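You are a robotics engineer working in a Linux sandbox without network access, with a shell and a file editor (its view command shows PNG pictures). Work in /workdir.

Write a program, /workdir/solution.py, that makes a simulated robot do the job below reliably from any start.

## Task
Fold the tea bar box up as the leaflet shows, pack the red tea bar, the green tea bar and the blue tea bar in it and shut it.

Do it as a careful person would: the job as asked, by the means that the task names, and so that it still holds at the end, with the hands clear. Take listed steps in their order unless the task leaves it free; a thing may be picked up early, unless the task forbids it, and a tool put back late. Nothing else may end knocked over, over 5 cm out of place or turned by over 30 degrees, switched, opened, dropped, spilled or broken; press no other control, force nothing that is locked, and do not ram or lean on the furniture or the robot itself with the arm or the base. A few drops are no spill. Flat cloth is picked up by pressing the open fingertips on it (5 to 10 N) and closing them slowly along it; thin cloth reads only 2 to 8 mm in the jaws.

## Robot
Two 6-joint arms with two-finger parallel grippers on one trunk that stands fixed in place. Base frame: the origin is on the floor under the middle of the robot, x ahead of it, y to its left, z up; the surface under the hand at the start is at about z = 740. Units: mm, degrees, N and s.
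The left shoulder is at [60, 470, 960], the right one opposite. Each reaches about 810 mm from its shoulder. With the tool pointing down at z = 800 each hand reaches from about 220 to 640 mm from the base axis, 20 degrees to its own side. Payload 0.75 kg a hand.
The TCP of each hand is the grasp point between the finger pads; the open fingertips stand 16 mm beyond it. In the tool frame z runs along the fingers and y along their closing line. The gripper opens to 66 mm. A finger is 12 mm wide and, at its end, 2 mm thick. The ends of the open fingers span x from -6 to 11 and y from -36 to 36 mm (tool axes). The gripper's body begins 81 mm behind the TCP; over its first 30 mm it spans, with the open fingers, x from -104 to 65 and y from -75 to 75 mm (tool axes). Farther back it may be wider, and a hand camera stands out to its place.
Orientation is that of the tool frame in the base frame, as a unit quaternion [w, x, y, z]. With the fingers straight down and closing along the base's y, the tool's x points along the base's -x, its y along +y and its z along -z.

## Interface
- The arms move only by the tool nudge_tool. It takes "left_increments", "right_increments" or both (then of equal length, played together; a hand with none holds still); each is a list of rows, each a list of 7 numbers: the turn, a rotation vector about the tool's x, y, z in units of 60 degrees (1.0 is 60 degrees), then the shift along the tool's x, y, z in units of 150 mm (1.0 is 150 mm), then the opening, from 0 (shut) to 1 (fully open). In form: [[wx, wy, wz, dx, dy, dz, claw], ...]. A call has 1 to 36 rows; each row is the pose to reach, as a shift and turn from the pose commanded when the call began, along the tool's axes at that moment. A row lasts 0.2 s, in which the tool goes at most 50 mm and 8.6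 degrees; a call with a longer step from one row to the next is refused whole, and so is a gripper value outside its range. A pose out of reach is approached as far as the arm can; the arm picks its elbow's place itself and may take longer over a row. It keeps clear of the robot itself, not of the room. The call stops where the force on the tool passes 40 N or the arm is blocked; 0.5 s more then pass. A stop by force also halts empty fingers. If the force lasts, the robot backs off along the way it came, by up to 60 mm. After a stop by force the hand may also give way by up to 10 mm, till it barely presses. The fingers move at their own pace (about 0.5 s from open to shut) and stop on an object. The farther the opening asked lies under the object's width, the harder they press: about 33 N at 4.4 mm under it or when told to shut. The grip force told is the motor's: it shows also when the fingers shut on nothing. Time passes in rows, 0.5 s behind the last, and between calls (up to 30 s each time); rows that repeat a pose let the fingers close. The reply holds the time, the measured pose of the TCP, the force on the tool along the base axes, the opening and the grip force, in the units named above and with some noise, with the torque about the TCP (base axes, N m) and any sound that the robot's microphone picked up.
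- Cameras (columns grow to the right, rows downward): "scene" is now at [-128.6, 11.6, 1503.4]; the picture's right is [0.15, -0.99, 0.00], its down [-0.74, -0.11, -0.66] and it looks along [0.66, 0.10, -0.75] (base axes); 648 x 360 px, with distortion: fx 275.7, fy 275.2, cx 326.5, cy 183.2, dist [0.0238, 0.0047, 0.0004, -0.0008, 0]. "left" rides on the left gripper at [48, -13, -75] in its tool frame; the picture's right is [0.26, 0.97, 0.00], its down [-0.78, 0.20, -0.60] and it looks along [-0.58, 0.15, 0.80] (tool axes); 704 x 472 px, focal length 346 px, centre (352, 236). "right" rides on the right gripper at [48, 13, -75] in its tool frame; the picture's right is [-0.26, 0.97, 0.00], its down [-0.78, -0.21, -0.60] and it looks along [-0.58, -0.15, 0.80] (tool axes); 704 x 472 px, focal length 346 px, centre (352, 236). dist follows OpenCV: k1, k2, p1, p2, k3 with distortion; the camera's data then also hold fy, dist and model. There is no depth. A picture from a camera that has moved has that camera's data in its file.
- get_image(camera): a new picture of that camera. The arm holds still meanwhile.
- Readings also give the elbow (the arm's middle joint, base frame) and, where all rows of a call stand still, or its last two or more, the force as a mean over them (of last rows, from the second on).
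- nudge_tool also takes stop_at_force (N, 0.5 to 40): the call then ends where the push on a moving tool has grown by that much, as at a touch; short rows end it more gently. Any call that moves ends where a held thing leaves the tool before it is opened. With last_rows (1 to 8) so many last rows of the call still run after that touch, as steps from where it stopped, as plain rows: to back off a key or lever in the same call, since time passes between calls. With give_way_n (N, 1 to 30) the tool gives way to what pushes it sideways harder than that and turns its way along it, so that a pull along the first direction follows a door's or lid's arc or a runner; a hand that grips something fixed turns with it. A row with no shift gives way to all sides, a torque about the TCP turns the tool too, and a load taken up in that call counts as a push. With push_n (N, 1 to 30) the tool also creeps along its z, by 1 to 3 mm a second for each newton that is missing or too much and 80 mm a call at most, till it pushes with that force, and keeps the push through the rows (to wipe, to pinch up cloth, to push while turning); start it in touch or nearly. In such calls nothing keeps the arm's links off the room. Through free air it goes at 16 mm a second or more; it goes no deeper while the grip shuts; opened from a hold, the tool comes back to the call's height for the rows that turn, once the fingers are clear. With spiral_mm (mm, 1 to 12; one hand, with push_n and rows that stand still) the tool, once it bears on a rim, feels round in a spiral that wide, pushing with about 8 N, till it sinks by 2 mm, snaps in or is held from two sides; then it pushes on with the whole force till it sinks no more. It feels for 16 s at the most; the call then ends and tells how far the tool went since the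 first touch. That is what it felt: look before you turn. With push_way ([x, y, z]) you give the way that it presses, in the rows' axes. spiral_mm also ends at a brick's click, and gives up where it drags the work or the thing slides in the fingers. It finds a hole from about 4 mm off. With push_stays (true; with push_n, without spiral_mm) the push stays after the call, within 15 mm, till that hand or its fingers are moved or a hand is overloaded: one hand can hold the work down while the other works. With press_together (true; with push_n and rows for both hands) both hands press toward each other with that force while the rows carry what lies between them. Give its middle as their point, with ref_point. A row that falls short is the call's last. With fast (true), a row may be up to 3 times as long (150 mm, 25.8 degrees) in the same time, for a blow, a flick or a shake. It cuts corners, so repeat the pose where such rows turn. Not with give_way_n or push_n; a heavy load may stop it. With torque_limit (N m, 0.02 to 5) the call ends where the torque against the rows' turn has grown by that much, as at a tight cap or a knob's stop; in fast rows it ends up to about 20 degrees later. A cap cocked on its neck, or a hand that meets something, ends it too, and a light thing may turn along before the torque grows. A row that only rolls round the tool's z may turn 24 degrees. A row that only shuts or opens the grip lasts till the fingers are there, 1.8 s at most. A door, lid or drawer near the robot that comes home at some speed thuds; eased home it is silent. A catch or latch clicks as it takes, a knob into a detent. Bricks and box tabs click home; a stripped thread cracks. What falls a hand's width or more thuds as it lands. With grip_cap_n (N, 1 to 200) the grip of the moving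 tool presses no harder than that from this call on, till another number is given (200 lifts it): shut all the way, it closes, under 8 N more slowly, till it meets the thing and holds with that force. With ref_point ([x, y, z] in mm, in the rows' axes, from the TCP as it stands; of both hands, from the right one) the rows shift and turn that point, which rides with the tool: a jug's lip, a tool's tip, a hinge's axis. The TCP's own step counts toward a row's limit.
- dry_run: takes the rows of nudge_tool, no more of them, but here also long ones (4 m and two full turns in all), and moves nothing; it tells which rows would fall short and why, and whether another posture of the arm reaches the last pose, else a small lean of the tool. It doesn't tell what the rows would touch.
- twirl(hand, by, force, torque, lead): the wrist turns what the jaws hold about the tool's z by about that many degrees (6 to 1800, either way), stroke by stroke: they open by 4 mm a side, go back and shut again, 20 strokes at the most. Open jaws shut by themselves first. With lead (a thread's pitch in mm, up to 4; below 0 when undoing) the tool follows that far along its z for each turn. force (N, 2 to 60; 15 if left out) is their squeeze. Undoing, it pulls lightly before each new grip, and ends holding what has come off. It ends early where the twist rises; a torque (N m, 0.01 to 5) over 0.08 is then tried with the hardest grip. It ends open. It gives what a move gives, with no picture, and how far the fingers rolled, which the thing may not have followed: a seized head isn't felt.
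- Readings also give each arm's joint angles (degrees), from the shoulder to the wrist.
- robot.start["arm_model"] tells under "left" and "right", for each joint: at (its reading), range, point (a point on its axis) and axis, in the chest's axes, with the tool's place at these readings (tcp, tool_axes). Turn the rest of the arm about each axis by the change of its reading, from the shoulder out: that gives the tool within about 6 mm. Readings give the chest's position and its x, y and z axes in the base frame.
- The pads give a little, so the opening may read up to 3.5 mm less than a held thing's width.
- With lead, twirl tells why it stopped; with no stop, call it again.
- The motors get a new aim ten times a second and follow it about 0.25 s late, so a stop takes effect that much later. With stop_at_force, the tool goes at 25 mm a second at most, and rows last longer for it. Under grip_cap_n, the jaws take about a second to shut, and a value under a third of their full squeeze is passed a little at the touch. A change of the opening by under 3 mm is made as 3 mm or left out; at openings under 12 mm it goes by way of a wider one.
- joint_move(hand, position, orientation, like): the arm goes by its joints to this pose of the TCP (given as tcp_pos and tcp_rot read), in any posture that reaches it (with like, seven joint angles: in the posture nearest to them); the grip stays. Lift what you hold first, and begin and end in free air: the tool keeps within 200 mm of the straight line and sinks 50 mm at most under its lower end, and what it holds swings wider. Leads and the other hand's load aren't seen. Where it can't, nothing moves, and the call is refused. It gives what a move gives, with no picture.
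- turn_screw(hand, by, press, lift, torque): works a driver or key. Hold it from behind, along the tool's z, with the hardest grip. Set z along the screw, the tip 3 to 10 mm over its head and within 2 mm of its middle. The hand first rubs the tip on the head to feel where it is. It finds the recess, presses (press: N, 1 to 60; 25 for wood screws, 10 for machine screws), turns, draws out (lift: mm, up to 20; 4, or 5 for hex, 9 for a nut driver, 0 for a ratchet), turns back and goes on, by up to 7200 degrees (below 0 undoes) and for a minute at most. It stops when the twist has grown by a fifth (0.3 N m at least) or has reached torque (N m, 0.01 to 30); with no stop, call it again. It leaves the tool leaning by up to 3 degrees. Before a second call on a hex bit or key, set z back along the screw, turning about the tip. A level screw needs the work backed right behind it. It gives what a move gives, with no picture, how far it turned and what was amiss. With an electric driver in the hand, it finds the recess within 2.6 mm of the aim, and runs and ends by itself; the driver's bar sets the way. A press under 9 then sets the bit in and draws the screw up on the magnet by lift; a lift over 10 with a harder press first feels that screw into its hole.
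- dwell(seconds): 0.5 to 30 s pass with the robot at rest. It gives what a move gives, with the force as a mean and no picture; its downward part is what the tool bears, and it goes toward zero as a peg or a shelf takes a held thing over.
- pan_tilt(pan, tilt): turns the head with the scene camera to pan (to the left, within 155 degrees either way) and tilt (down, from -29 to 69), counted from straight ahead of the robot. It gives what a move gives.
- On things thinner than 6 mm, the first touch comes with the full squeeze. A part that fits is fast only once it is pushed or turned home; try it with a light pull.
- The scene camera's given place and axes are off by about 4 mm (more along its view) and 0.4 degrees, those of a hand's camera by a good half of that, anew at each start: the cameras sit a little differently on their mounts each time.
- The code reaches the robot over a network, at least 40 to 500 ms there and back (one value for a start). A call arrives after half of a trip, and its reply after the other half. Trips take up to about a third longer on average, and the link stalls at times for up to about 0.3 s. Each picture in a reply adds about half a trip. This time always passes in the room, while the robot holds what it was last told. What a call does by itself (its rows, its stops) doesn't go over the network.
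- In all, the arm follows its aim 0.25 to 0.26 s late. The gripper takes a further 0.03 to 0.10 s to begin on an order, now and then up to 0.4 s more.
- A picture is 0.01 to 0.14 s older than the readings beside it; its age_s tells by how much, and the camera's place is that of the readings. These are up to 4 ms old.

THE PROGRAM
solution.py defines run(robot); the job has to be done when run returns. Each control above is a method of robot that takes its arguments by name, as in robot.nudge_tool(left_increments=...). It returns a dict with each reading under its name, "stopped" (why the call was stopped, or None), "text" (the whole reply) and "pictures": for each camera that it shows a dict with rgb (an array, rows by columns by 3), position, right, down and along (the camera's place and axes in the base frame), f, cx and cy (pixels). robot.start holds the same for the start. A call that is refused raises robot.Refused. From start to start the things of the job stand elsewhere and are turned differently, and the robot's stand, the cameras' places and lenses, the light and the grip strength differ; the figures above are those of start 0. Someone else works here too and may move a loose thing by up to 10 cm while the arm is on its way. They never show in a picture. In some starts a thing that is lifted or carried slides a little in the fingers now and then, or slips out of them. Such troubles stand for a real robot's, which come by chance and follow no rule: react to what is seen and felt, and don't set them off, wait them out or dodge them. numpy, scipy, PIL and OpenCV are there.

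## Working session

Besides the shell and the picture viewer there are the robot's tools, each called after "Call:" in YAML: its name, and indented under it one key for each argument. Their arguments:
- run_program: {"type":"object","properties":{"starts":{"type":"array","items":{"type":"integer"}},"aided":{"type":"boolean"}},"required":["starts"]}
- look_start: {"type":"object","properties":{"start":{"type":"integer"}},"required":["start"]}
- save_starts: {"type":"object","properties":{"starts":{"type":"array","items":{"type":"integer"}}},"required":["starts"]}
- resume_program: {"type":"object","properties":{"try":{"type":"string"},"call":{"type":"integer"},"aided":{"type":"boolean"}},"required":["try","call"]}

Start 0 reads:
time: 0.0
left_tcp_pos: [278.7, 78.4, 1062.2]
left_tcp_rot: [-0.006, 0.002, 1.0, 0.01]
left_force: [0.2, -0.4, 0.6]
left_moment: [0.01, 0.03, -0.01]
left_grip_width: 66.1
left_gripper_force: 0.0
left_joint angles: [60.8, 19.3, 0.0, 63.3, 0.1, 98.7, 60.5]
left_elbow: [136.0, 333.9, 1223.1]
right_tcp_pos: [395.3, -228.2, 1000.6]
right_tcp_rot: [-0.009, -0.002, 1.0, -0.005]
right_force: [-0.4, 0.4, -0.6]
right_moment: [-0.02, 0.02, 0.02]
right_grip_width: 66.1
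right_gripper_force: 0.0
right_joint angles: [35.7, 11.9, 0.0, 85.9, 0.1, 83.3, 35.5]
right_elbow: [158.1, -400.0, 1241.0]
chest position: [0.1, 0.1, 959.9]
chest axes: [[1.0, 0.0, 0.0], [0.0, 1.0, 0.0], [0.0, 0.0, 1.0]]
head pan, tilt: [8.4, 48.4]
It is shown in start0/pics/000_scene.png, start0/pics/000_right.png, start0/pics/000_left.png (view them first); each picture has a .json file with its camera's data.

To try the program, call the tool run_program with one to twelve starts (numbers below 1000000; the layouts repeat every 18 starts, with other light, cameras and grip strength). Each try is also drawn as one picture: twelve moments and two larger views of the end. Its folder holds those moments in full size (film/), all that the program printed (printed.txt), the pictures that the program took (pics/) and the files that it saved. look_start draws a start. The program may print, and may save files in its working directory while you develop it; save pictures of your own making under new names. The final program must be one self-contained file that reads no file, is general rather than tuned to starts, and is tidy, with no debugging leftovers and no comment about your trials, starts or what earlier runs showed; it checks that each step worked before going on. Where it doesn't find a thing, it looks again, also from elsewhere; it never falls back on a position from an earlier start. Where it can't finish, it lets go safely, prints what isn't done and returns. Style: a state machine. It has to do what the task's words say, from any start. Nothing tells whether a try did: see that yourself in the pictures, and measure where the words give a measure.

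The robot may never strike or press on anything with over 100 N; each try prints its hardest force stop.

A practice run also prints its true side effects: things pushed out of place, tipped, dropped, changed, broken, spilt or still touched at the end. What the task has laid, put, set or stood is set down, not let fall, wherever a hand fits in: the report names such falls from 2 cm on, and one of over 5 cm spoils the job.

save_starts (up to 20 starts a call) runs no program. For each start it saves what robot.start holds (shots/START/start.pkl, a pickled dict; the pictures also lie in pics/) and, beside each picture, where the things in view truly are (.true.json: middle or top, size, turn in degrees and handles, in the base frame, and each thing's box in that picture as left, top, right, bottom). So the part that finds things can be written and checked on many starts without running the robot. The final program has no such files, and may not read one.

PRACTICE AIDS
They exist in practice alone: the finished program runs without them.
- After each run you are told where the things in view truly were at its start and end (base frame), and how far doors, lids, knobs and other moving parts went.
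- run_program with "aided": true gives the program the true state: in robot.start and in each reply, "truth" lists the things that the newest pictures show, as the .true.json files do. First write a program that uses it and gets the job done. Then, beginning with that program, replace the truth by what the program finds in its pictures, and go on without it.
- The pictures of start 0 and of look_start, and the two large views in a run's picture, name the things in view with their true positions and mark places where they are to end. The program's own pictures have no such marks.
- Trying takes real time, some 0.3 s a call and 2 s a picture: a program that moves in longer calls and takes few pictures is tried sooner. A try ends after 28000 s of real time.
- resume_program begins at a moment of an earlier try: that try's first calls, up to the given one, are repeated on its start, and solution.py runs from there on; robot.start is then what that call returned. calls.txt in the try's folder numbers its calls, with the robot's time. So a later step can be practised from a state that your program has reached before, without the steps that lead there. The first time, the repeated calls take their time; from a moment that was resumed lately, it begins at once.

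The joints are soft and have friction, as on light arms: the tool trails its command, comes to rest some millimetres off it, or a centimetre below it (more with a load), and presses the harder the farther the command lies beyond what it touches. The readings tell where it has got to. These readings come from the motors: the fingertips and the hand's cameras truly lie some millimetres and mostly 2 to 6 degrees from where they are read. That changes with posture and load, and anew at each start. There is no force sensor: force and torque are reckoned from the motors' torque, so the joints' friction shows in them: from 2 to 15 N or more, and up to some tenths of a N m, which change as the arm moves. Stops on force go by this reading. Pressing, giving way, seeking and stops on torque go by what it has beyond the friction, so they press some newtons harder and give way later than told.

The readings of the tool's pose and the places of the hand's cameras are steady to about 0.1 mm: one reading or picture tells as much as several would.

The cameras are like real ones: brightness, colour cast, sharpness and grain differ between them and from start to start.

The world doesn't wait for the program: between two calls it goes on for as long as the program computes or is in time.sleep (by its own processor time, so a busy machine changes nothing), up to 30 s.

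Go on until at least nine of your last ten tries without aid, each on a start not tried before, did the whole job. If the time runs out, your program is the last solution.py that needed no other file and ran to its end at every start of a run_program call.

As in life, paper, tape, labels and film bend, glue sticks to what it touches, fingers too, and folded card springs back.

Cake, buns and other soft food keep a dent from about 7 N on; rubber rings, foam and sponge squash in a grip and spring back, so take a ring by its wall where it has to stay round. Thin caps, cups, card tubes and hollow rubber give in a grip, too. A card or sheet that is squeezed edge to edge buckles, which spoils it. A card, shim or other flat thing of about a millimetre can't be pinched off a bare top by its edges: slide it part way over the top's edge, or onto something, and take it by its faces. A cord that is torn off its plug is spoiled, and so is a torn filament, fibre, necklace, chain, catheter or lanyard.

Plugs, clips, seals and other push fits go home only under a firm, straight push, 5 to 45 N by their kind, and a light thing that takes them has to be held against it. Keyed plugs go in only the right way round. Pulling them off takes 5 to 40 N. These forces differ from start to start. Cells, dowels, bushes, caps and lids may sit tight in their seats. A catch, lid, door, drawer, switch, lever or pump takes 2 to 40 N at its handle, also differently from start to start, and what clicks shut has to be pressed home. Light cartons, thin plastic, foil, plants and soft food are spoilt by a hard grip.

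```bash
cd /workdir; ls -laR . | head -100; nproc; free -g; python3 -c "import numpy, scipy, cv2, PIL; print(numpy.__version__, scipy.__version__, cv2.__version__, PIL.__version__)"; python3 --version; pip list 2>/dev/null
```

```text
.:
total 16
drwxr-xr-x  4 agent agent 4096 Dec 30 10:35 .
drwxr-xr-x 22 root  root  4096 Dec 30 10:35 ..
drwxr-xr-x  2 agent agent 4096 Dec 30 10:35 pics
drwxr-xr-x  3 agent agent 4096 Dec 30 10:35 start0

./pics:
total 8
drwxr-xr-x 2 agent agent 4096 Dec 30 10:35 .
drwxr-xr-x 4 agent agent 4096 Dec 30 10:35 ..

./start0:
total 12
drwxr-xr-x 3 agent agent 4096 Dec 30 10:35 .
drwxr-xr-x 4 agent agent 4096 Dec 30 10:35 ..
drwxr-xr-x 2 agent agent 4096 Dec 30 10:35 pics

./start0/pics:
total 1228
drwxr-xr-x 2 agent agent   4096 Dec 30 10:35 .
drwxr-xr-x 3 agent agent   4096 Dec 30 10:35 ..
-rw-r--r-- 1 agent agent    193 Jan  1  1970 000_left.json
-rw-r--r-- 1 agent agent 473137 Jan  1  1970 000_left.png
-rw-r--r-- 1 agent agent    197 Jan  1  1970 000_right.json
-rw-r--r-- 1 agent agent 382605 Jan  1  1970 000_right.png
-rw-r--r-- 1 agent agent    271 Jan  1  1970 000_scene.json
-rw-r--r-- 1 agent agent 375615 Jan  1  1970 000_scene.png
2
               total        used        free      shared  buff/cache   available
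Mem:               3           0           3           0           0           3
Swap:              0           0           0
2.3.5 1.16.1 4.12.0 12.3.0
Python 3.13.15
```

View /workdir/start0/pics/000_scene.png

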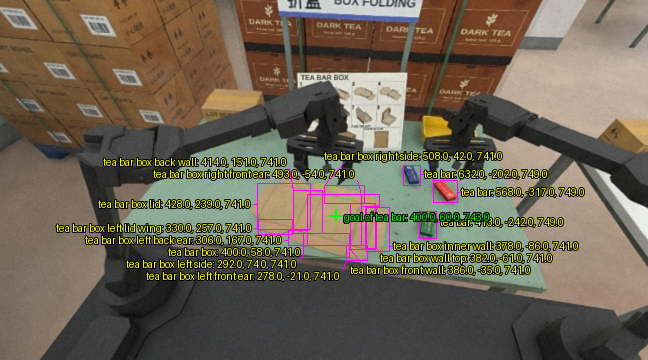

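View /workdir/start0/pics/000_right.png

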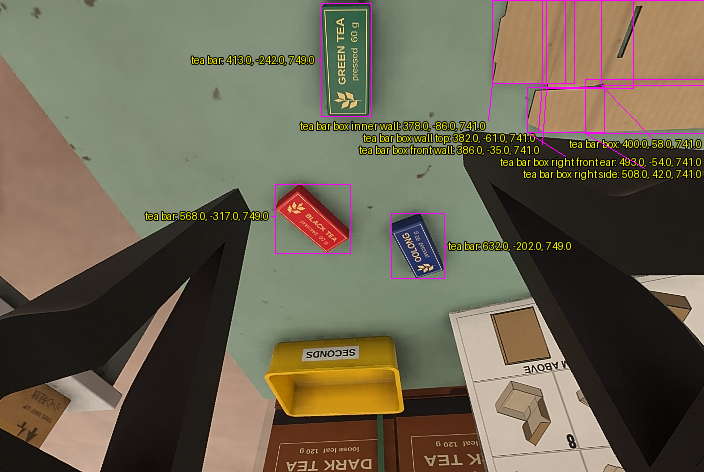

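View /workdir/start0/pics/000_left.png

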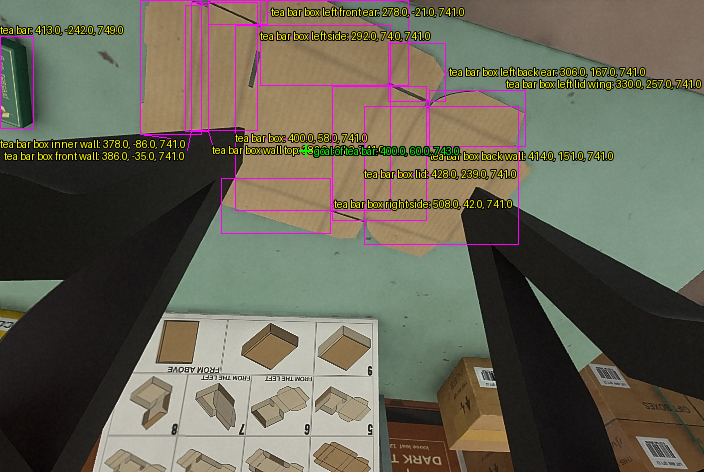

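Call:
save_starts:
  starts: [0,1,2,3,4,5,6,7,8,9,10,11,12,13,14,15,16,17]

```text
shots/0: start.pkl, pics/000_scene.true.json, pics/000_right.true.json, pics/000_left.true.json
shots/1: start.pkl, pics/000_scene.true.json, pics/000_right.true.json, pics/000_left.true.json
shots/2: start.pkl, pics/000_scene.true.json, pics/000_right.true.json, pics/000_left.true.json
shots/3: start.pkl, pics/000_scene.true.json, pics/000_right.true.json, pics/000_left.true.json
shots/4: start.pkl, pics/000_scene.true.json, pics/000_right.true.json, pics/000_left.true.json
shots/5: start.pkl, pics/000_scene.true.json, pics/000_right.true.json, pics/000_left.true.json
shots/6: start.pkl, pics/000_scene.true.json, pics/000_right.true.json, pics/000_left.true.json
shots/7: start.pkl, pics/000_scene.true.json, pics/000_right.true.json, pics/000_left.true.json
shots/8: start.pkl, pics/000_scene.true.json, pics/000_right.true.json, pics/000_left.true.json
shots/9: start.pkl, pics/000_scene.true.json, pics/000_right.true.json, pics/000_left.true.json
shots/10: start.pkl, pics/000_scene.true.json, pics/000_right.true.json, pics/000_left.true.json
shots/11: start.pkl, pics/000_scene.true.json, pics/000_right.true.json, pics/000_left.true.json
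shots/12: start.pkl, pics/000_scene.true.json, pics/000_right.true.json, pics/000_left.true.json
shots/13: start.pkl, pics/000_scene.true.json, pics/000_right.true.json, pics/000_left.true.json
shots/14: start.pkl, pics/000_scene.true.json, pics/000_right.true.json, pics/000_left.true.json
shots/15: start.pkl, pics/000_scene.true.json, pics/000_right.true.json, pics/000_left.true.json
shots/16: start.pkl, pics/000_scene.true.json, pics/000_right.true.json, pics/000_left.true.json
shots/17: start.pkl, pics/000_scene.true.json, pics/000_right.true.json, pics/000_left.true.json
```

```bash
cd /workdir; cat start0/pics/*.json; ls -R shots | head -40; ls pics | head
```

```text
{"position": [232.0, 65.1, 1136.8], "right": [-0.2512, 0.9677, 0.023], "down": [0.7834, 0.1893, 0.592], "along": [0.5685, 0.1667, -0.8056], "f": 346.3, "cx": 352.0, "cy": 236.0, "age_s": 0.018}{"position": [349.0, -215.9, 1076.6], "right": [0.2533, 0.9673, -0.014], "down": [0.786, -0.1974, 0.5859], "along": [0.5639, -0.1594, -0.8104], "f": 346.3, "cx": 352.0, "cy": 236.0, "age_s": 0.017}{"position": [-128.6, 11.6, 1503.4], "right": [0.146, -0.9893, 0.0], "down": [-0.7397, -0.1092, -0.664], "along": [0.6569, 0.097, -0.7477], "f": 275.7, "cx": 326.5, "cy": 183.2, "fy": 275.2, "dist": [0.0238, 0.0047, 0.0004, -0.0008, 0], "model": "radial", "age_s": 0.024}shots:
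0
1
10
11
12
13
14
15
16
17
2
3
4
5
6
7
8
9

shots/0:
pics
start.pkl

shots/0/pics:
000_left.json
000_left.png
000_left.true.json
000_right.json
000_right.png
000_right.true.json
000_scene.json
000_scene.png
000_scene.true.json

shots/1:
pics
start.pkl

shots/1/pics:
```

```bash
cd /workdir; python3 -c "
import json
for c in ['scene']:
    d=json.load(open(f'shots/0/pics/000_{c}.true.json'))
    print(json.dumps(d)[:6000])
import pickle
s=pickle.load(open('shots/0/start.pkl','rb'))
for k,v in s.items():
    if k!='pictures': print(k, ':', v)
print({c:{k:(v if k!='rgb' else v.shape) for k,v in p.items()} for c,p in s['pictures'].items()})
"
```

```text
{"time_s": 0.0, "things": [{"name": "tea bar box", "centre": [400.0, 58.0, 741.0], "size": [173.0, 143.0, 3.0], "yaw": -9.0, "tilt": 0, "foot_top_z": [740.0, 743.0], "box": [307, 194, 361, 245]}, {"name": "tea bar", "centre": [568.0, -317.0, 749.0], "size": [85.0, 38.0, 18.0], "yaw": 29.0, "tilt": 0, "foot_top_z": [740.0, 758.0], "box": [433, 180, 457, 202]}, {"name": "tea bar box inside", "top": [400.0, 60.0, 743.0], "size": [146.0, 106.0], "yaw": -9.0}, {"name": "tea bar", "centre": [413.0, -242.0, 749.0], "size": [85.0, 38.0, 18.0], "yaw": 169.0, "tilt": 0, "foot_top_z": [740.0, 758.0], "box": [419, 211, 436, 238]}, {"name": "tea bar", "centre": [632.0, -202.0, 749.0], "size": [85.0, 38.0, 18.0], "yaw": -165.0, "tilt": 0, "foot_top_z": [740.0, 758.0], "box": [403, 165, 420, 185]}, {"name": "tea bar box inner wall", "centre": [378.0, -86.0, 741.0], "handles": [[376.0, -100.0, 741.0]], "moves": "turns", "axis": [-0.99, 0.15, 0.0], "pivot": [381.0, -64.0, 741.0], "now": 0.0, "shut_open": [90.0, 0.0], "box": [366, 207, 389, 251]}, {"name": "tea bar box wall top", "centre": [382.0, -61.0, 741.0], "moves": "turns", "axis": [-0.99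, 0.15, 0.0], "pivot": [382.0, -57.0, 741.0], "now": -0.0, "shut_open": [90.0, 0.0], "box": [365, 206, 376, 248]}, {"name": "tea bar box left side", "centre": [292.0, 74.0, 741.0], "moves": "turns", "axis": [0.15, 0.99, 0.0], "pivot": [315.0, 71.0, 741.0], "now": 0.0, "shut_open": [90.0, 0.0], "box": [303, 233, 349, 257]}, {"name": "tea bar box front wall", "centre": [386.0, -35.0, 741.0], "moves": "turns", "axis": [-0.99, 0.15, 0.0], "pivot": [389.0, -13.0, 741.0], "now": -0.0, "shut_open": [90.0, 0.0], "box": [350, 203, 375, 249]}, {"name": "tea bar box right front ear", "centre": [493.0, -54.0, 741.0], "handles": [[486.0, -75.0, 741.0]], "moves": "turns", "axis": [-0.99, 0.15, 0.0], "pivot": [498.0, -26.0, 741.0], "now": -0.0, "shut_open": [90.0, 0.0], "box": [361, 194, 379, 206]}, {"name": "tea bar box left back ear", "centre": [306.0, 167.0, 741.0], "handles": [[318.0, 184.0, 741.0]], "moves": "turns", "axis": [0.99, -0.15, 0.0], "pivot": [302.0, 142.0, 741.0], "now": 0.0, "shut_open": [90.0, 0.0], "box": [288, 230, 307, 245]}, {"name": "tea bar box left front ear", "centre": [278.0, -21.0, 741.0], "handles": [[283.0, -45.0, 741.0]], "moves": "turns", "axis": [-0.99, 0.15, 0.0], "pivot": [281.0, 7.0, 741.0], "now": -0.0, "shut_open": [90.0, 0.0], "box": [346, 245, 367, 260]}, {"name": "tea bar box back wall", "centre": [414.0, 151.0, 741.0], "moves": "turns", "axis": [0.99, -0.15, 0.0], "pivot": [411.0, 129.0, 741.0], "now": -0.0, "shut_open": [90.0, 0.0], "box": [293, 190, 322, 233]}, {"name": "tea bar box left lid wing", "centre": [330.0, 257.0, 741.0], "handles": [[320.0, 269.0, 741.0]], "moves": "turns", "axis": [0.15, 0.99, 0.0], "pivot": [347.0, 252.0, 741.0], "now": 0.0, "shut_open": [90.0, 0.0], "box": [258, 219, 292, 234]}, {"name": "tea bar box lid", "centre":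 [428.0, 239.0, 741.0], "moves": "turns", "axis": [0.99, -0.15, 0.0], "pivot": [418.0, 173.0, 741.0], "now": -0.0, "shut_open": [90.0, 0.0], "box": [257, 183, 310, 229]}, {"name": "tea bar box right side", "centre": [508.0, 42.0, 741.0], "moves": "turns", "axis": [-0.15, -0.99, 0.0], "pivot": [486.0, 45.0, 741.0], "now": 0.0, "shut_open": [90.0, 0.0], "box": [324, 185, 364, 203]}]}
stopped : None
text : time: 0.0
left_tcp_pos: [278.7, 78.4, 1062.2]
left_tcp_rot: [-0.006, 0.002, 1.0, 0.01]
left_force: [0.2, -0.4, 0.6]
left_moment: [0.01, 0.03, -0.01]
left_grip_width: 66.1
left_gripper_force: 0.0
left_joint angles: [60.8, 19.3, 0.0, 63.3, 0.1, 98.7, 60.5]
left_elbow: [136.0, 333.9, 1223.1]
right_tcp_pos: [395.3, -228.2, 1000.6]
right_tcp_rot: [-0.009, -0.002, 1.0, -0.005]
right_force: [-0.4, 0.4, -0.6]
right_moment: [-0.02, 0.02, 0.02]
right_grip_width: 66.1
right_gripper_force: 0.0
right_joint angles: [35.7, 11.9, 0.0, 85.9, 0.1, 83.3, 35.5]
right_elbow: [158.1, -400.0, 1241.0]
chest position: [0.1, 0.1, 959.9]
chest axes: [[1.0, 0.0, 0.0], [0.0, 1.0, 0.0], [0.0, 0.0, 1.0]]
head pan, tilt: [8.4, 48.4]
time : 0.0
left_tcp_pos : [278.7, 78.4, 1062.2]
left_tcp_rot : [-0.006, 0.002, 1.0, 0.01]
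left_force : [0.2, -0.4, 0.6]
left_moment : [0.01, 0.03, -0.01]
left_grip_width : 66.1
left_gripper_force : 0.0
left_joint angles : [60.8, 19.3, 0.0, 63.3, 0.1, 98.7, 60.5]
left_elbow : [136.0, 333.9, 1223.1]
right_tcp_pos : [395.3, -228.2, 1000.6]
right_tcp_rot : [-0.009, -0.002, 1.0, -0.005]
right_force : [-0.4, 0.4, -0.6]
right_moment : [-0.02, 0.02, 0.02]
right_grip_width : 66.1
right_gripper_force : 0.0
right_joint angles : [35.7, 11.9, 0.0, 85.9, 0.1, 83.3, 35.5]
right_elbow : [158.1, -400.0, 1241.0]
chest position : [0.1, 0.1, 959.9]
chest axes : [[1.0, 0.0, 0.0], [0.0, 1.0, 0.0], [0.0, 0.0, 1.0]]
head pan, tilt : [8.4, 48.4]
arm_model : {'left': {'at': [60.8, 19.34, 0.0, 63.28, 0.09, 98.71, 60.52], 'range': [[-175.0, 175.0], [-104.0, 70.0], [0.0, 0.0], [2.0, 178.0], [-175.0, 175.0], [-105.0, 126.0], [-175.0, 175.0]], 'point': [[60.0, 470.0, -48.0], [60.0, 470.0, 0.0], [60.0, 470.0, 0.0], [135.9, 334.2, 263.4], [232.7, 161.1, 289.1], [281.0, 74.6, 301.9], [279.7, 76.6, 197.2]], 'axis': [[0.0, 0.0, -1.0], [0.8729, 0.4879, 0.0], [0.0, 0.0, 0.0], [0.8729, 0.4879, 0.0], [-0.4839, 0.8656, -0.1286], [0.873, 0.4877, -0.0016], [0.0127, -0.0193, 0.9997]], 'slides': [False, False, False, False, False, False, False], 'tcp': [278.6, 78.4, 102.2], 'tool_axes': [[-0.9999, 0.0042, 0.012], [0.0044, 0.9998, 0.0193], [-0.0119, 0.0193, -0.9997]]}, 'right': {'at': [35.75, 11.93, 0.0, 85.95, 0.09, 83.34, 35.48], 'range': [[-175.0, 175.0], [-104.0, 70.0], [0.0, 0.0], [2.0, 178.0], [-175.0, 175.0], [-105.0, 126.0], [-175.0, 175.0]], 'point': [[60.0, -470.0, -48.1], [60.0, -470.0, 0.0], [60.0, -470.0, 0.0], [157.6, -399.7, 281.2], [318.4, -284.0, 253.8], [398.8, -226.1, 240.1], [396.9, -227.3, 135.4]], 'axis': [[0.0, 0.0, 1.0], [-0.5842, 0.8116, 0.0], [0.0, 0.0, 0.0], [-0.5842, 0.8116, 0.0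], [0.804, 0.5787, -0.1369], [-0.584, 0.8117, 0.0015], [-0.018, -0.0111, -0.9998]], 'slides': [False, False, False, False, False, False, False], 'tcp': [395.3, -228.3, 40.4], 'tool_axes': [[-0.9998, -0.0036, 0.0172], [-0.0038, 0.9999, -0.011], [-0.0172, -0.0111, -0.9998]]}}
{'scene': {'position': array([-128.6,   11.6, 1503.4]), 'right': array([ 0.146 , -0.9893,  0.    ]), 'down': array([-0.7397, -0.1092, -0.664 ]), 'along': array([ 0.6569,  0.097 , -0.7477]), 'f': 275.7, 'cx': 326.5, 'cy': 183.2, 'fy': 275.2, 'dist': array([ 0.0238,  0.0047,  0.0004, -0.0008,  0.    ]), 'model': 'radial', 'age_s': 0.024, 'rgb': (360, 648, 3)}, 'right': {'position': array([ 349. , -215.9, 1076.6]), 'right': array([ 0.2533,  0.9673, -0.014 ]), 'down': array([ 0.786 , -0.1974,  0.5859]), 'along': array([ 0.5639, -0.1594, -0.8104]), 'f': 346.3, 'cx': 352.0, 'cy': 236.0, 'age_s': 0.017, 'rgb': (472, 704, 3)}, 'left': {'position': array([ 232. ,   65.1, 1136.8]), 'right': array([-0.2512,  0.9677,  0.023 ]), 'down': array([0.7834, 0.1893, 0.592 ]), 'along': array([ 0.5685,  0.1667, -0.8056]), 'f': 346.3, 'cx': 352.0, 'cy': 236.0, 'age_s': 0.018, 'rgb': (472, 704, 3)}}
```

```bash
cd /workdir; python3 -c "
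from PIL import Image
ims=[Image.open(f'shots/{i}/pics/000_scene.png').crop((120,40,560,330)) for i in range(18)]
W,H=ims[0].size
for k in range(2):
    o=Image.new('RGB',(W*3,H*3))
    for j in range(9): o.paste(ims[k*9+j],((j%3)*W,(j//3)*H))
    o.save(f'/tmp/all{k}.png')
Image.open('shots/0/pics/000_left.png').rotate(180).resize((1408,944),Image.LANCZOS).save('/tmp/l0.png')
"
```

```text
(no output)
```

View /tmp/all0.png

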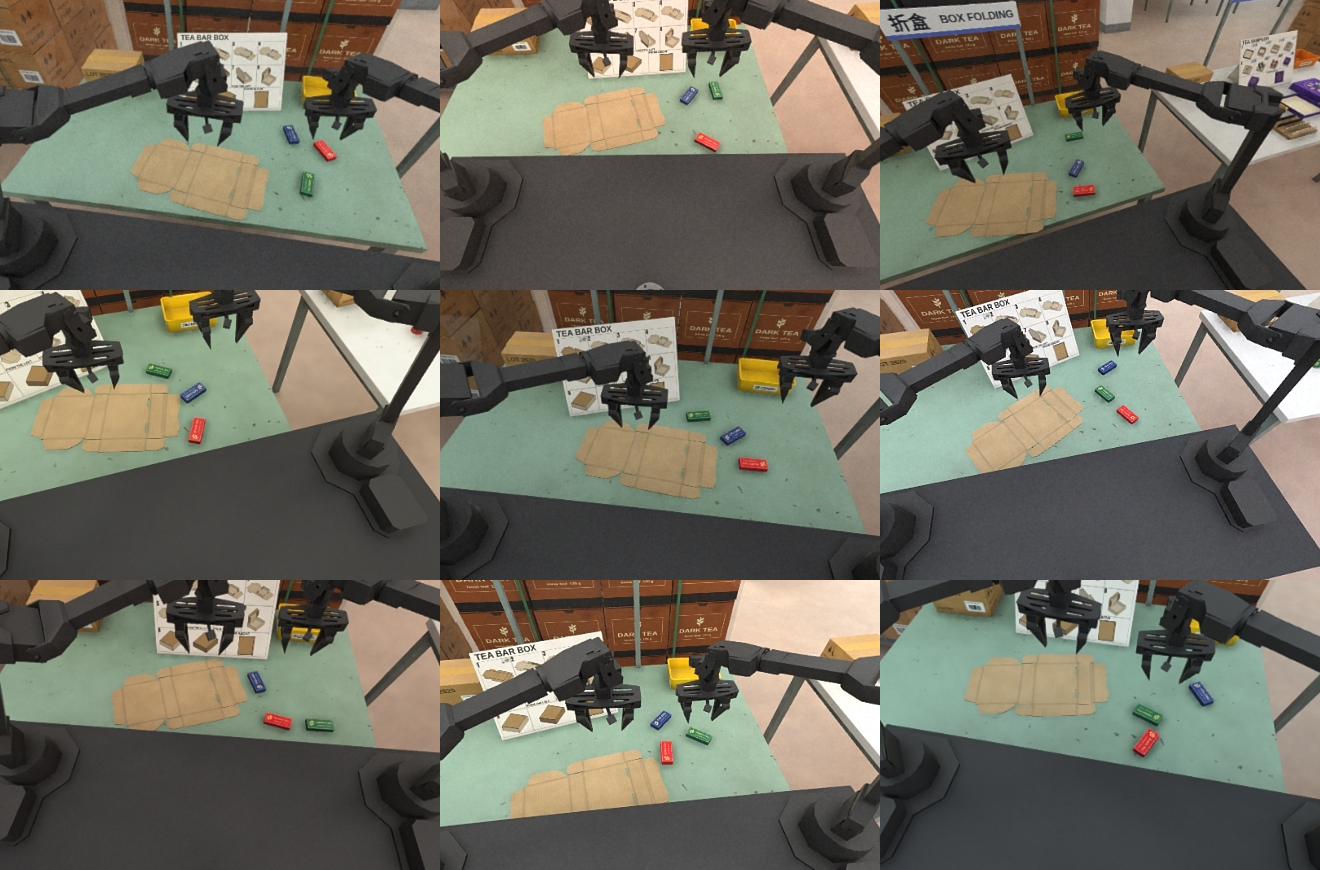

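View /tmp/all1.png

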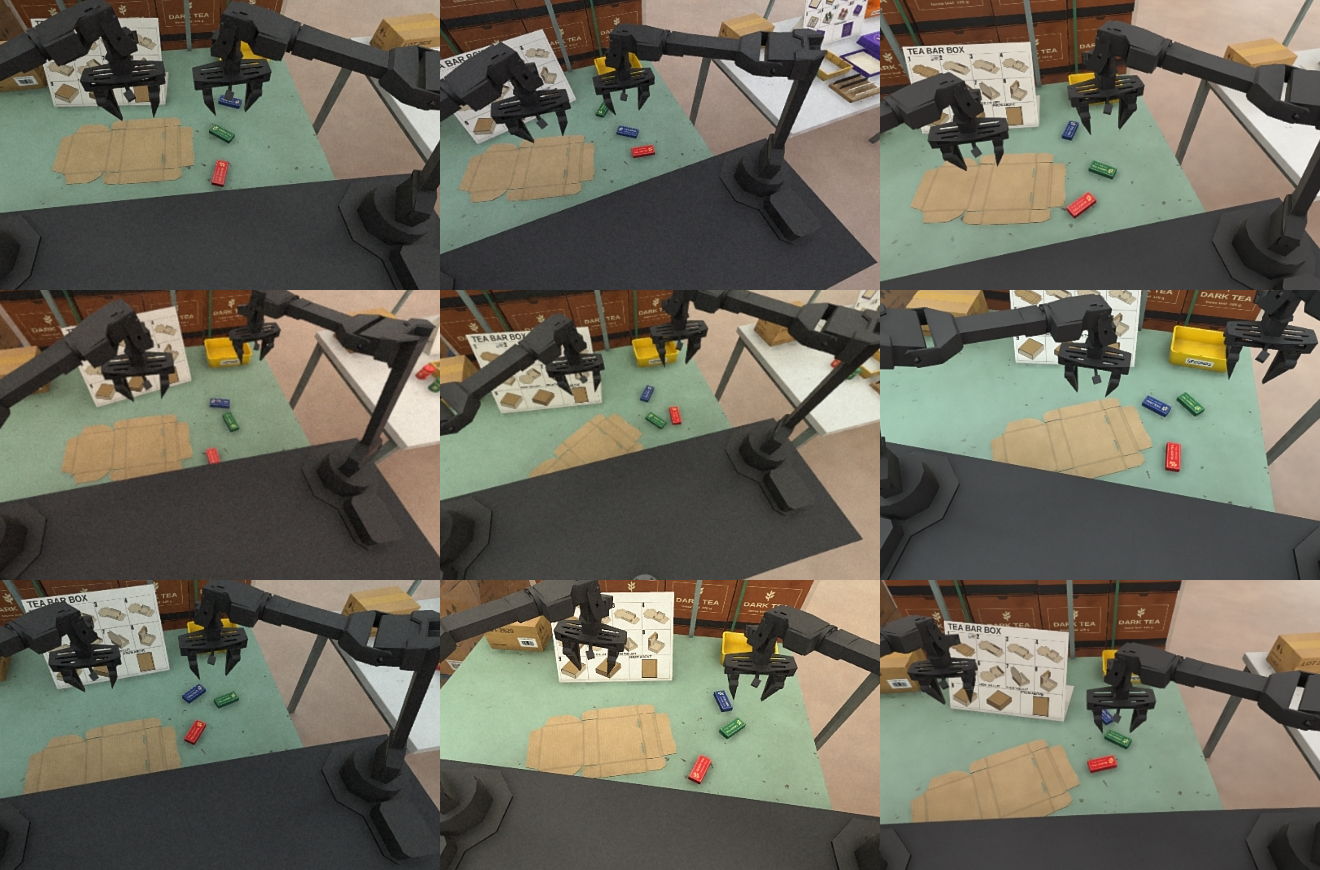

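View /tmp/l0.png

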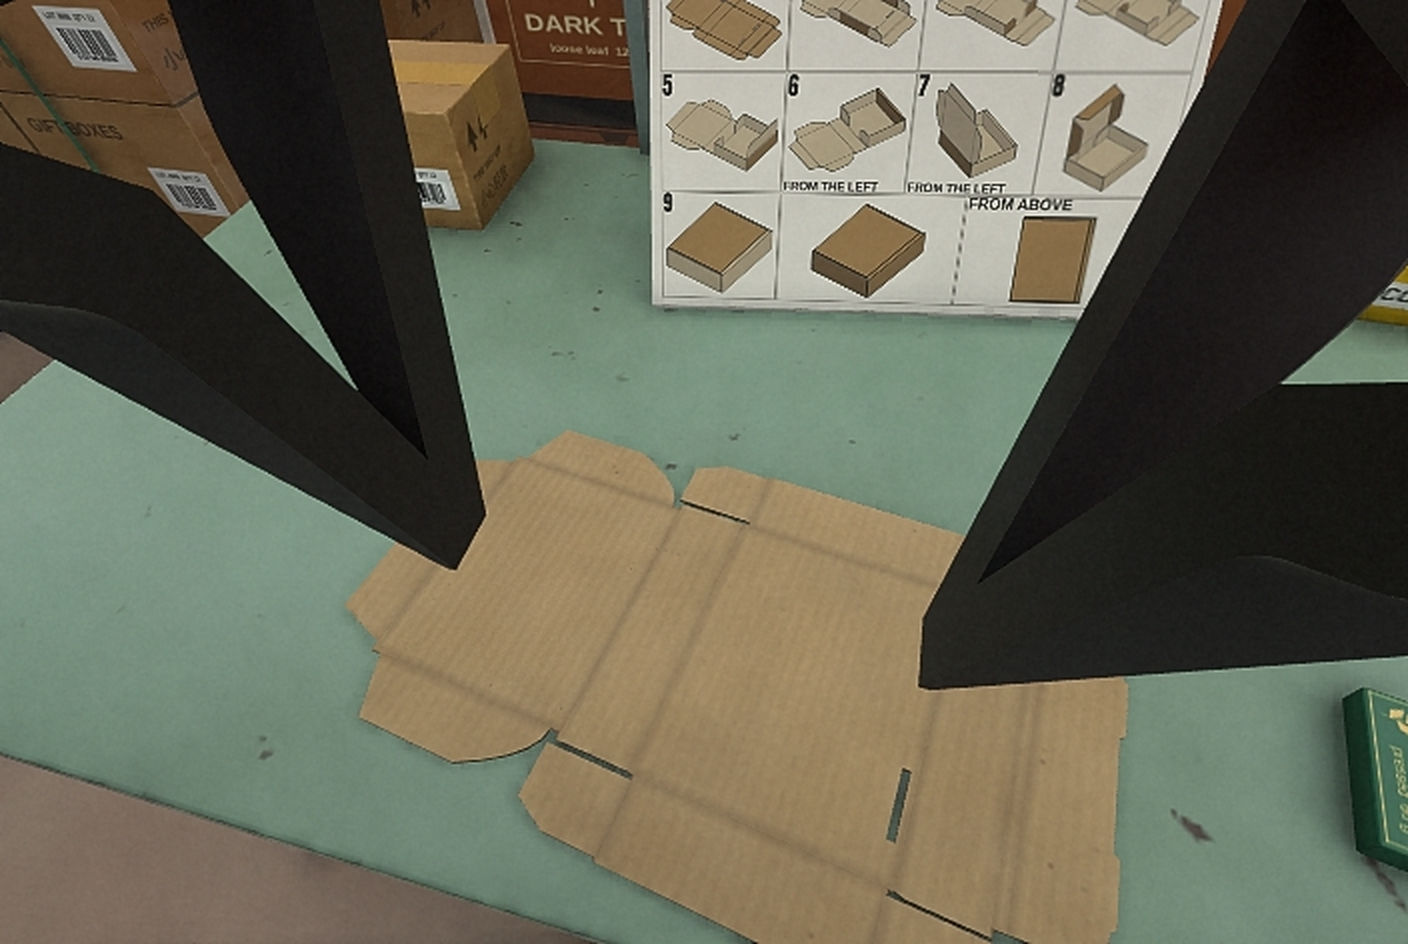

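```bash
cd /workdir; python3 -c "
import json,pickle,numpy as np
for i in range(18):
    T={}
    bars=[]
    for c in ['scene','left','right']:
        d=json.load(open(f'shots/{i}/pics/000_{c}.true.json'))
        for t in d['things']:
            if t['name']=='tea bar':
                b=(t['centre'][:2],t['yaw'])
                if b not in bars: bars.append(b)
            else: T[t['name']]=t
    s=pickle.load(open(f'shots/{i}/start.pkl','rb'))
    b=T['tea bar box']
    print(i,b['centre'],b['size'],b['yaw'],bars, s['chest position'], s['left_tcp_pos'], s['head pan, tilt'])
    if i in(0,7): print(list(T))
"
python3 -c "
import json,pickle,numpy as np
A={}
for i in range(18):
    T={}
    for c in ['scene','left','right']:
        d=json.load(open(f'/workdir/shots/{i}/pics/000_{c}.true.json'))
        for t in d['things']: T[t['name']]=t
    b=T['tea bar box']; c=np.array(b['centre'])
    ax=np.array(T['tea bar box lid']['pivot'])-np.array(T['tea bar box inner wall']['pivot'])
    a=np.arctan2(-ax[0],ax[1]); R=np.array([[np.cos(a),-np.sin(a),0],[np.sin(a),np.cos(a),0],[0,0,1]])
    for n,t in T.items():
        if 'pivot' in t:
            A.setdefault(n,[]).append(np.r_[(np.array(t['centre'])-c)@R,(np.array(t['pivot'])-c)@R,np.array(t['axis'])@R,(np.array(t['handles'][0])-c)@R if 'handles' in t else [0,0,0]])
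np.set_printoptions(precision=1,suppress=True,linewidth=200)
for n,v in A.items(): print(n.ljust(32),len(v),np.mean(v,0),np.std(v,0).max().round(1))
"
```

```text
0 [400.0, 58.0, 741.0] [173.0, 143.0, 3.0] -9.0 [([568.0, -317.0], 29.0), ([413.0, -242.0], 169.0), ([632.0, -202.0], -165.0)] [0.1, 0.1, 959.9] [278.7, 78.4, 1062.2] [8.4, 48.4]
['tea bar box', 'tea bar box inside', 'tea bar box inner wall', 'tea bar box wall top', 'tea bar box left side', 'tea bar box front wall', 'tea bar box right front ear', 'tea bar box left back ear', 'tea bar box left front ear', 'tea bar box back wall', 'tea bar box left lid wing', 'tea bar box lid', 'tea bar box right side']
1 [388.0, 113.0, 741.0] [173.0, 143.0, 3.0] 14.0 [([267.0, -215.0], -123.0), ([510.0, -282.0], 6.0), ([485.0, -170.0], 144.0)] [0.0, -0.1, 959.8] [334.9, 111.9, 1025.3] [-0.4, 61.7]
2 [389.0, 95.0, 741.0] [173.0, 143.0, 3.0] -15.0 [([337.0, -179.0], 78.0), ([648.0, -231.0], -93.0), ([455.0, -183.0], 139.0)] [0.0, 0.0, 960.1] [275.0, 90.7, 1059.9] [-19.2, 45.1]
3 [415.0, 97.0, 741.0] [173.0, 143.0, 3.0] -14.0 [([296.0, -107.0], -26.0), ([571.0, -37.0], -122.0), ([445.0, -132.0], 116.0)] [0.1, 0.1, 959.9] [331.3, 122.3, 994.9] [-15.6, 59.4]
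4 [404.0, 11.0, 741.0] [173.0, 143.0, 3.0] -6.0 [([405.0, -271.0], 91.0), ([597.0, -99.0], -78.0), ([518.0, -218.0], -51.0)] [-0.1, 0.1, 960.2] [340.0, 95.4, 975.8] [6.7, 50.2]
5 [411.0, 59.0, 741.0] [173.0, 143.0, 3.0] 30.0 [([351.0, -287.0], 29.0), ([475.0, -225.0], -150.0), ([623.0, -276.0], -62.0)] [0.1, -0.1, 960.0] [347.7, 55.1, 966.2] [-12.5, 59.4]
6 [389.0, 88.0, 741.0] [173.0, 143.0, 3.0] 19.0 [([287.0, -192.0], -103.0), ([284.0, -327.0], -90.0), ([442.0, -125.0], 21.0)] [0.1, 0.0, 960.1] [285.0, 45.9, 1059.1] [4.5, 61.4]
7 [277.0, 56.0, 741.0] [173.0, 143.0, 3.0] 9.0 [([394.0, -139.0], -6.0), ([454.0, -264.0], -126.0), ([543.0, -140.0], -44.0)] [0.1, -0.2, 959.8] [286.0, 40.4, 1037.5] [-5.9, 48.5]
['tea bar box', 'tea bar box inside', 'tea bar box inner wall', 'tea bar box wall top', 'tea bar box front wall', 'tea bar box right front ear', 'tea bar box right side', 'tea bar box back wall', 'tea bar box right back ear', 'tea bar box lid', 'tea bar box right lid wing', 'tea bar box lid flap']
8 [472.0, 231.0, 741.0] [173.0, 143.0, 3.0] 12.0 [([298.0, -79.0], 153.0), ([396.0, -75.0], 69.0), ([509.0, -235.0], -148.0)] [0.2, -0.0, 960.1] [316.3, 159.0, 1066.3] [10.8, 57.2]
9 [405.0, 156.0, 741.0] [173.0, 143.0, 3.0] -2.0 [([278.0, -90.0], 161.0), ([435.0, -117.0], -131.0), ([584.0, -169.0], 65.0)] [-0.2, 0.0, 959.8] [271.6, 100.4, 1068.1] [-6.2, 54.0]
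10 [414.0, 146.0, 741.0] [173.0, 143.0, 3.0] -15.0 [([336.0, -201.0], 80.0), ([610.0, -121.0], -41.0), ([450.0, -177.0], -126.0)] [-0.0, 0.0, 959.9] [282.3, 65.3, 1048.9] [-21.7, 54.1]
11 [436.0, 105.0, 741.0] [173.0, 143.0, 3.0] -10.0 [([316.0, -96.0], 118.0), ([429.0, -189.0], 53.0), ([632.0, -119.0], 150.0)] [0.1, -0.0, 960.0] [329.0, 128.0, 996.3] [-12.5, 46.9]
12 [347.0, 116.0, 741.0] [173.0, 143.0, 3.0] -2.0 [([232.0, -123.0], 3.0), ([384.0, -225.0], 9.0), ([487.0, -205.0], -107.0)] [-0.0, -0.1, 960.0] [284.6, 53.1, 1068.1] [-11.6, 57.0]
13 [267.0, 55.0, 741.0] [173.0, 143.0, 3.0] 34.0 [([339.0, -284.0], 172.0), ([337.0, -198.0], -144.0), ([488.0, -203.0], 143.0)] [0.1, -0.1, 960.0] [349.9, 40.9, 995.5] [-15.8, 59.3]
14 [354.0, 104.0, 741.0] [173.0, 143.0, 3.0] 27.0 [([329.0, -138.0], 1.0), ([535.0, -184.0], 46.0), ([506.0, -79.0], 66.0)] [0.1, 0.1, 960.0] [339.3, 98.2, 970.9] [11.4, 55.6]
15 [292.0, 172.0, 741.0] [173.0, 143.0, 3.0] 2.0 [([337.0, -61.0], 142.0), ([454.0, -193.0], 106.0), ([504.0, -83.0], 124.0)] [0.1, 0.1, 959.9] [375.0, 182.5, 987.3] [-10.6, 55.9]
16 [370.0, 164.0, 741.0] [173.0, 143.0, 3.0] 16.0 [([289.0, -91.0], -22.0), ([456.0, -191.0], 135.0), ([571.0, -163.0], -160.0)] [-0.1, -0.1, 960.0] [364.5, 204.5, 1040.4] [8.1, 52.8]
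17 [327.0, 184.0, 741.0] [173.0, 143.0, 3.0] 22.0 [([378.0, -71.0], 102.0), ([474.0, -131.0], 55.0), ([587.0, -91.0], -147.0)] [0.1, -0.1, 959.9] [449.0, 315.1, 978.7] [-2.6, 48.4]Traceback (most recent call last):
  File "<string>", line 10, in <module>
    ax=np.array(T['tea bar box lid']['pivot'])-np.array(T['tea bar box inner wall']['pivot'])
                                                        ~^^^^^^^^^^^^^^^^^^^^^^^^^^
KeyError: 'tea bar box inner wall'
```

```bash
mkdir -p /workdir/dev; cd /workdir; cat > dev/base.py <<'EOF'
import numpy as np, pickle, json, cv2
from scipy.spatial.transform import Rotation as Rot
np.set_printoptions(precision=1, suppress=True, linewidth=200)
def q2R(q): return Rot.from_quat([q[1],q[2],q[3],q[0]]).as_matrix()
def R2q(R):
    q=Rot.from_matrix(R).as_quat(); return [float(q[3]),float(q[0]),float(q[1]),float(q[2])]
def rot(ax,deg):
    v={'x':[1,0,0],'y':[0,1,0],'z':[0,0,1]}[ax] if isinstance(ax,str) else ax
    v=np.array(v,float); return Rot.from_rotvec(v/np.linalg.norm(v)*np.radians(deg)).as_matrix()
DOWN=np.diag([-1.,1,-1])
class Bot:
    def __init__(s,robot):
        s.r=robot; s.last=robot.start
        s.p={h:np.array(s.last[h+'_tcp_pos'],float) for h in('left','right')}
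        s.R={h:q2R(s.last[h+'_tcp_rot']) for h in('left','right')}
        s.g={'left':1.,'right':1.}
    def pose(s,h): return np.array(s.last[h+'_tcp_pos']),q2R(s.last[h+'_tcp_rot'])
    def move(s,h,p,R=None,g=None,step=40,hold=0,**kw):
        p=np.array(p,float); R=s.R[h] if R is None else R; g=s.g[h] if g is None else g
        while True:
            d=s.R[h].T@(p-s.p[h]); w=np.degrees(Rot.from_matrix(s.R[h].T@R).as_rotvec())
            n=max(1,int(np.ceil(max(np.linalg.norm(d)/step,np.linalg.norm(w)/8))))
            m=min(n,36-hold)
            rows=[list(w*k/n/60)+list(d*k/n/150)+[g] for k in range(1,m+1)]
            rows+=[rows[-1]]*hold
            s.last=s.r.nudge_tool(**{h+'_increments':rows},**kw)
            s.p[h]=s.p[h]+s.R[h]@d*m/n; s.R[h]=s.R[h]@Rot.from_rotvec(np.radians(w*m/n)).as_matrix(); s.g[h]=g
            if m==n or s.last['stopped']: break
        return s.last
    def show(s,h,tag=''):
        p,R=s.pose(h)
        print(tag,h,'t',s.last['time'],'cmd',s.p[h],'err',p-s.p[h],'rot',np.degrees(Rot.from_matrix(R@s.R[h].T).as_rotvec()),'F',s.last[h+'_force'],'w',s.last[h+'_grip_width'],s.last['stopped'],s.last[h+'_joint angles'])
EOF
cat dev/base.py > solution.py; cat >> solution.py <<'EOF'
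def run(robot):
    b=Bot(robot)
    print([m for m in dir(robot) if not m.startswith('_')])
    print(json.dumps(robot.start.get('truth'))[:1500])
    r=b.move('left',[420,90,960],rot('y',-30)@DOWN); b.show('left')
    print(r['text']); print(r.keys()); print(r['pictures'].keys())
    r=robot.get_image(camera='left'); print(r['text'], r.keys())
    b.move('left',[600,90,900],rot('y',-35)@DOWN); b.show('left')
    robot.get_image(camera='left')
    b.move('left',[640,150,900],rot('y',-35)@DOWN); b.show('left')
    robot.get_image(camera='left')
    b.move('left',[640,40,900],rot('y',-35)@DOWN); b.show('left')
    robot.get_image(camera='left')
    b.move('left',[640,90,860],rot('y',-35)@DOWN); b.show('left')
    robot.get_image(camera='left')
    for p in ([400,200,900],[400,60,900],[400,-50,900]):
        b.move('left',p,rot('y',30)@DOWN,g=0); b.show('left')
        robot.get_image(camera='left')
    robot.get_image(camera='scene')
EOF
```

```text
(no output)
```

Call:
run_program:
  starts: [0]
  aided: true

```text
start 0: the program ran to its end; ended at 15 s after 17 calls; force stops 0; side effects: none; picture: runs/002_start0/film.png
truly, at the start (base frame, mm): tea bar box middle [400.0, 58.0, 741.0], turned -9.0 degrees; tea bar middle [568.0, -317.0, 749.0], turned 29.0 degrees; tea bar box inside top [400.0, 60.0, 743.0], turned -9.0 degrees; tea bar middle [413.0, -242.0, 749.0], turned 169.0 degrees; tea bar middle [632.0, -202.0, 749.0], turned -165.0 degrees; tea bar box inner wall middle [378.0, -86.0, 741.0], turned to 0.0 degrees (shut 90.0, open 0.0); tea bar box wall top middle [382.0, -61.0, 741.0], turned to -0.0 degrees (shut 90.0, open 0.0); tea bar box left side middle [292.0, 74.0, 741.0], turned to 0.0 degrees (shut 90.0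, open 0.0); tea bar box front wall middle [386.0, -35.0, 741.0], turned to -0.0 degrees (shut 90.0, open 0.0); tea bar box right front ear middle [493.0, -54.0, 741.0], turned to -0.0 degrees (shut 90.0, open 0.0); tea bar box left back ear middle [306.0, 167.0, 741.0], turned to 0.0 degrees (shut 90.0, open 0.0); tea bar box left front ear middle [278.0, -21.0, 741.0], turned to -0.0 degrees (shut 90.0, open 0.0); tea bar box back wall middle [414.0, 151.0, 741.0], turned to -0.0 degrees (shut 90.0, open 0.0); tea bar box left lid wing middle [330.0, 257.0, 741.0], turned to 0.0 degrees (shut 90.0, open 0.0); tea bar box lid middle [428.0, 239.0, 741.0], turned to -0.0 degrees (shut 90.0, open 0.0); tea bar box right side middle [508.0, 42.0, 741.0], turned to 0.0 degrees (shut 90.0, open 0.0)
truly, at the end (base frame, mm): tea bar box middle [400.0, 58.0, 741.0], turned -9.0 degrees; tea bar middle [568.0, -317.0, 749.0], turned 29.0 degrees; tea bar box inside top [400.0, 60.0, 743.0], turned -9.0 degrees; tea bar middle [413.0, -242.0, 749.0], turned 169.0 degrees; tea bar middle [632.0, -202.0, 749.0], turned -165.0 degrees; tea bar box back wall middle [414.0, 151.0, 741.0], turned to -0.0 degrees (shut 90.0, open 0.0); tea bar box front wall middle [386.0, -35.0, 741.0], turned to -0.0 degrees (shut 90.0, open 0.0); tea bar box left side middle [292.0, 74.0, 741.0], turned to 0.0 degrees (shut 90.0, open 0.0); tea bar box right side middle [508.0, 42.0, 741.0], turned to 0.0 degrees (shut 90.0, open 0.0); tea bar box wall top middle [382.0, -61.0, 741.0], turned to -0.0 degrees (shut 90.0, open 0.0); tea bar box left back ear middle [306.0, 167.0, 741.0], turned to 0.0 degrees (shut 90.0, open 0.0); tea bar box right back ear middle [522.0, 134.0, 741.0], turned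 to 0.0 degrees (shut 90.0, open 0.0); tea bar box left front ear middle [278.0, -21.0, 741.0], turned to -0.0 degrees (shut 90.0, open 0.0); tea bar box right front ear middle [493.0, -54.0, 741.0], turned to -0.0 degrees (shut 90.0, open 0.0); tea bar box inner wall middle [378.0, -86.0, 741.0], turned to 0.0 degrees (shut 90.0, open 0.0); tea bar box lid middle [428.0, 239.0, 741.0], turned to -0.0 degrees (shut 90.0, open 0.0)
truly, parts that move: tea bar box inner wall turns from 90 (shut) to 0 (open) degrees: 0 at the start, 0 to 0 on the way, 0 at the end; tea bar box wall top turns from 90 (shut) to 0 (open) degrees: -0 at the start, -0 to -0 on the way, -0 at the end; tea bar box left side turns from 90 (shut) to 0 (open) degrees: 0 at the start, 0 to 0 on the way, 0 at the end; tea bar box front wall turns from 90 (shut) to 0 (open) degrees: -0 at the start, -0 to -0 on the way, -0 at the end; tea bar box right front ear turns from 90 (shut) to 0 (open) degrees: -0 at the start, -0 to -0 on the way, -0 at the end; tea bar box left back ear turns from 90 (shut) to 0 (open) degrees: 0 at the start, 0 to 0 on the way, 0 at the end; tea bar box left front ear turns from 90 (shut) to 0 (open) degrees: -0 at the start, -0 to -0 on the way, -0 at the end; tea bar box back wall turns from 90 (shut) to 0 (open) degrees: -0 at the start, -0 to -0 on the way, -0 at the end

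 left t 1.6 cmd [420.  90. 960.] err [-1.7 -3.4  6.9] rot [-0.5  0.5 -0.3] F [0.7, -0.4, 0.1] w 66.1 None [55.7, 22.7, 0.0, 81.4, -27.4, 60.8, 66.0]
time: 1.6
left_tcp_pos: [418.3, 86.6, 966.9]
left_tcp_rot: [0.255, 0.001, 0.967, -0.005]
left_force: [0.7, -0.4, 0.1]
left_moment: [0.04, 0.05, 0.02]
left_grip_width: 66.1
left_gripper_force: 0.0
left_joint angles: [55.7, 22.7, 0.0, 81.4, -27.4, 60.8, 66.0]
left_elbow: [155.8, 329.2, 1214.1]
right_tcp_pos: [395.0, -228.4, 1000.7]
right_tcp_rot: [-0.01, -0.002, 1.0, -0.006]
right_force: [0.2, -0.1, -0.3]
right_moment: [-0.03, -0.03, 0.0]
right_grip_width: 66.1
right_gripper_force: 0.1
right_joint angles: [35.7, 11.9, 0.0, 85.9, 0.1, 83.4, 35.5]
right_elbow: [158.1, -400.0, 1241.0]
left joints allow a turn about the tool's z of: [240.0, -100.0]
chest position: [0.1, 0.1, 959.9]
chest axes: [[1.0, 0.0, 0.0], [0.0, 1.0, 0.0], [0.0, 0.0, 1.0]]
head pan, tilt: [8.4, 48.4]
dict_keys(['stopped', 'text', 'time', 'left_tcp_pos', 'left_tcp_rot', 'left_force', 'left_moment', 'left_grip_width', 'left_gripper_force', 'left_joint angles', 'left_elbow', 'right_tcp_pos', 'right_tcp_rot', 'right_force', 'right_moment', 'right_grip_width', 'right_gripper_force', 'right_joint angles', 'right_elbow', "left joints allow a turn about the tool's z of", 'chest position', 'chest axes', 'head pan, tilt', 'truth', 'pictures'])
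dict_keys([])
taken dict_keys(['stopped', 'text', 'taken', 'truth', 'pictures'])
 left t 3.8 cmd [600.  90. 900.] err [-2.  -1.   1.4] rot [-0.1  0.8  0.4] F [-3.2, 3.6, -0.2] w 66.1 None [41.8, 52.0, 0.0, 44.0, -25.8, 59.9, 50.6]
 left t 5.2 cmd [640. 150. 900.] err [  0.7   6.  -17.1] rot [0.1 1.6 0.8] F [4.7, -2.5, -0.2] w 66.1 None [33.9, 51.4, 0.0, 48.4, -23.0, 54.1, 43.9]
 left t 6.6 cmd [640.  40. 900.] err [-3.2 55.7 -5.3] rot [-0.1  1.   0.1] F [-2.6, 1.2, 0.7] w 66.1 None [38.8, 66.9, 0.0, 15.9, -21.7, 70.8, 41.3]
 left t 8.2 cmd [640.  90. 860.] err [ -3.1  54.9 -14.6] rot [0.2 1.4 0.1] F [5.5, -3.5, -0.9] w 66.1 None [34.9, 54.3, 0.0, 50.1, -24.7, 49.8, 46.7]
 left t 11.0 cmd [400. 200. 900.] err [-2.8 54.5 -7.7] rot [-0.4  0.5 -0.2] F [2.3, -0.9, -0.9] w 0.0 None [26.1, 32.6, 0.0, 80.2, 13.2, 94.9, 23.5]
 left t 12.8 cmd [400.  60. 900.] err [-0.2 58.6  2.6] rot [-0.6  0.3 -0.4] F [-4.5, 1.3, -0.1] w 0.0 None [38.5, 48.8, 0.0, 48.4, 19.4, 106.3, 39.5]
 left t 14.4 cmd [400. -50. 900.] err [ -0.9 121.3   0.5] rot [-0.3  0.5 -0.3] F [-2.1, 1.8, 1.2] w 0.0 None [42.1, 64.4, 0.0, 18.5, 22.9, 118.6, 48.9]
```

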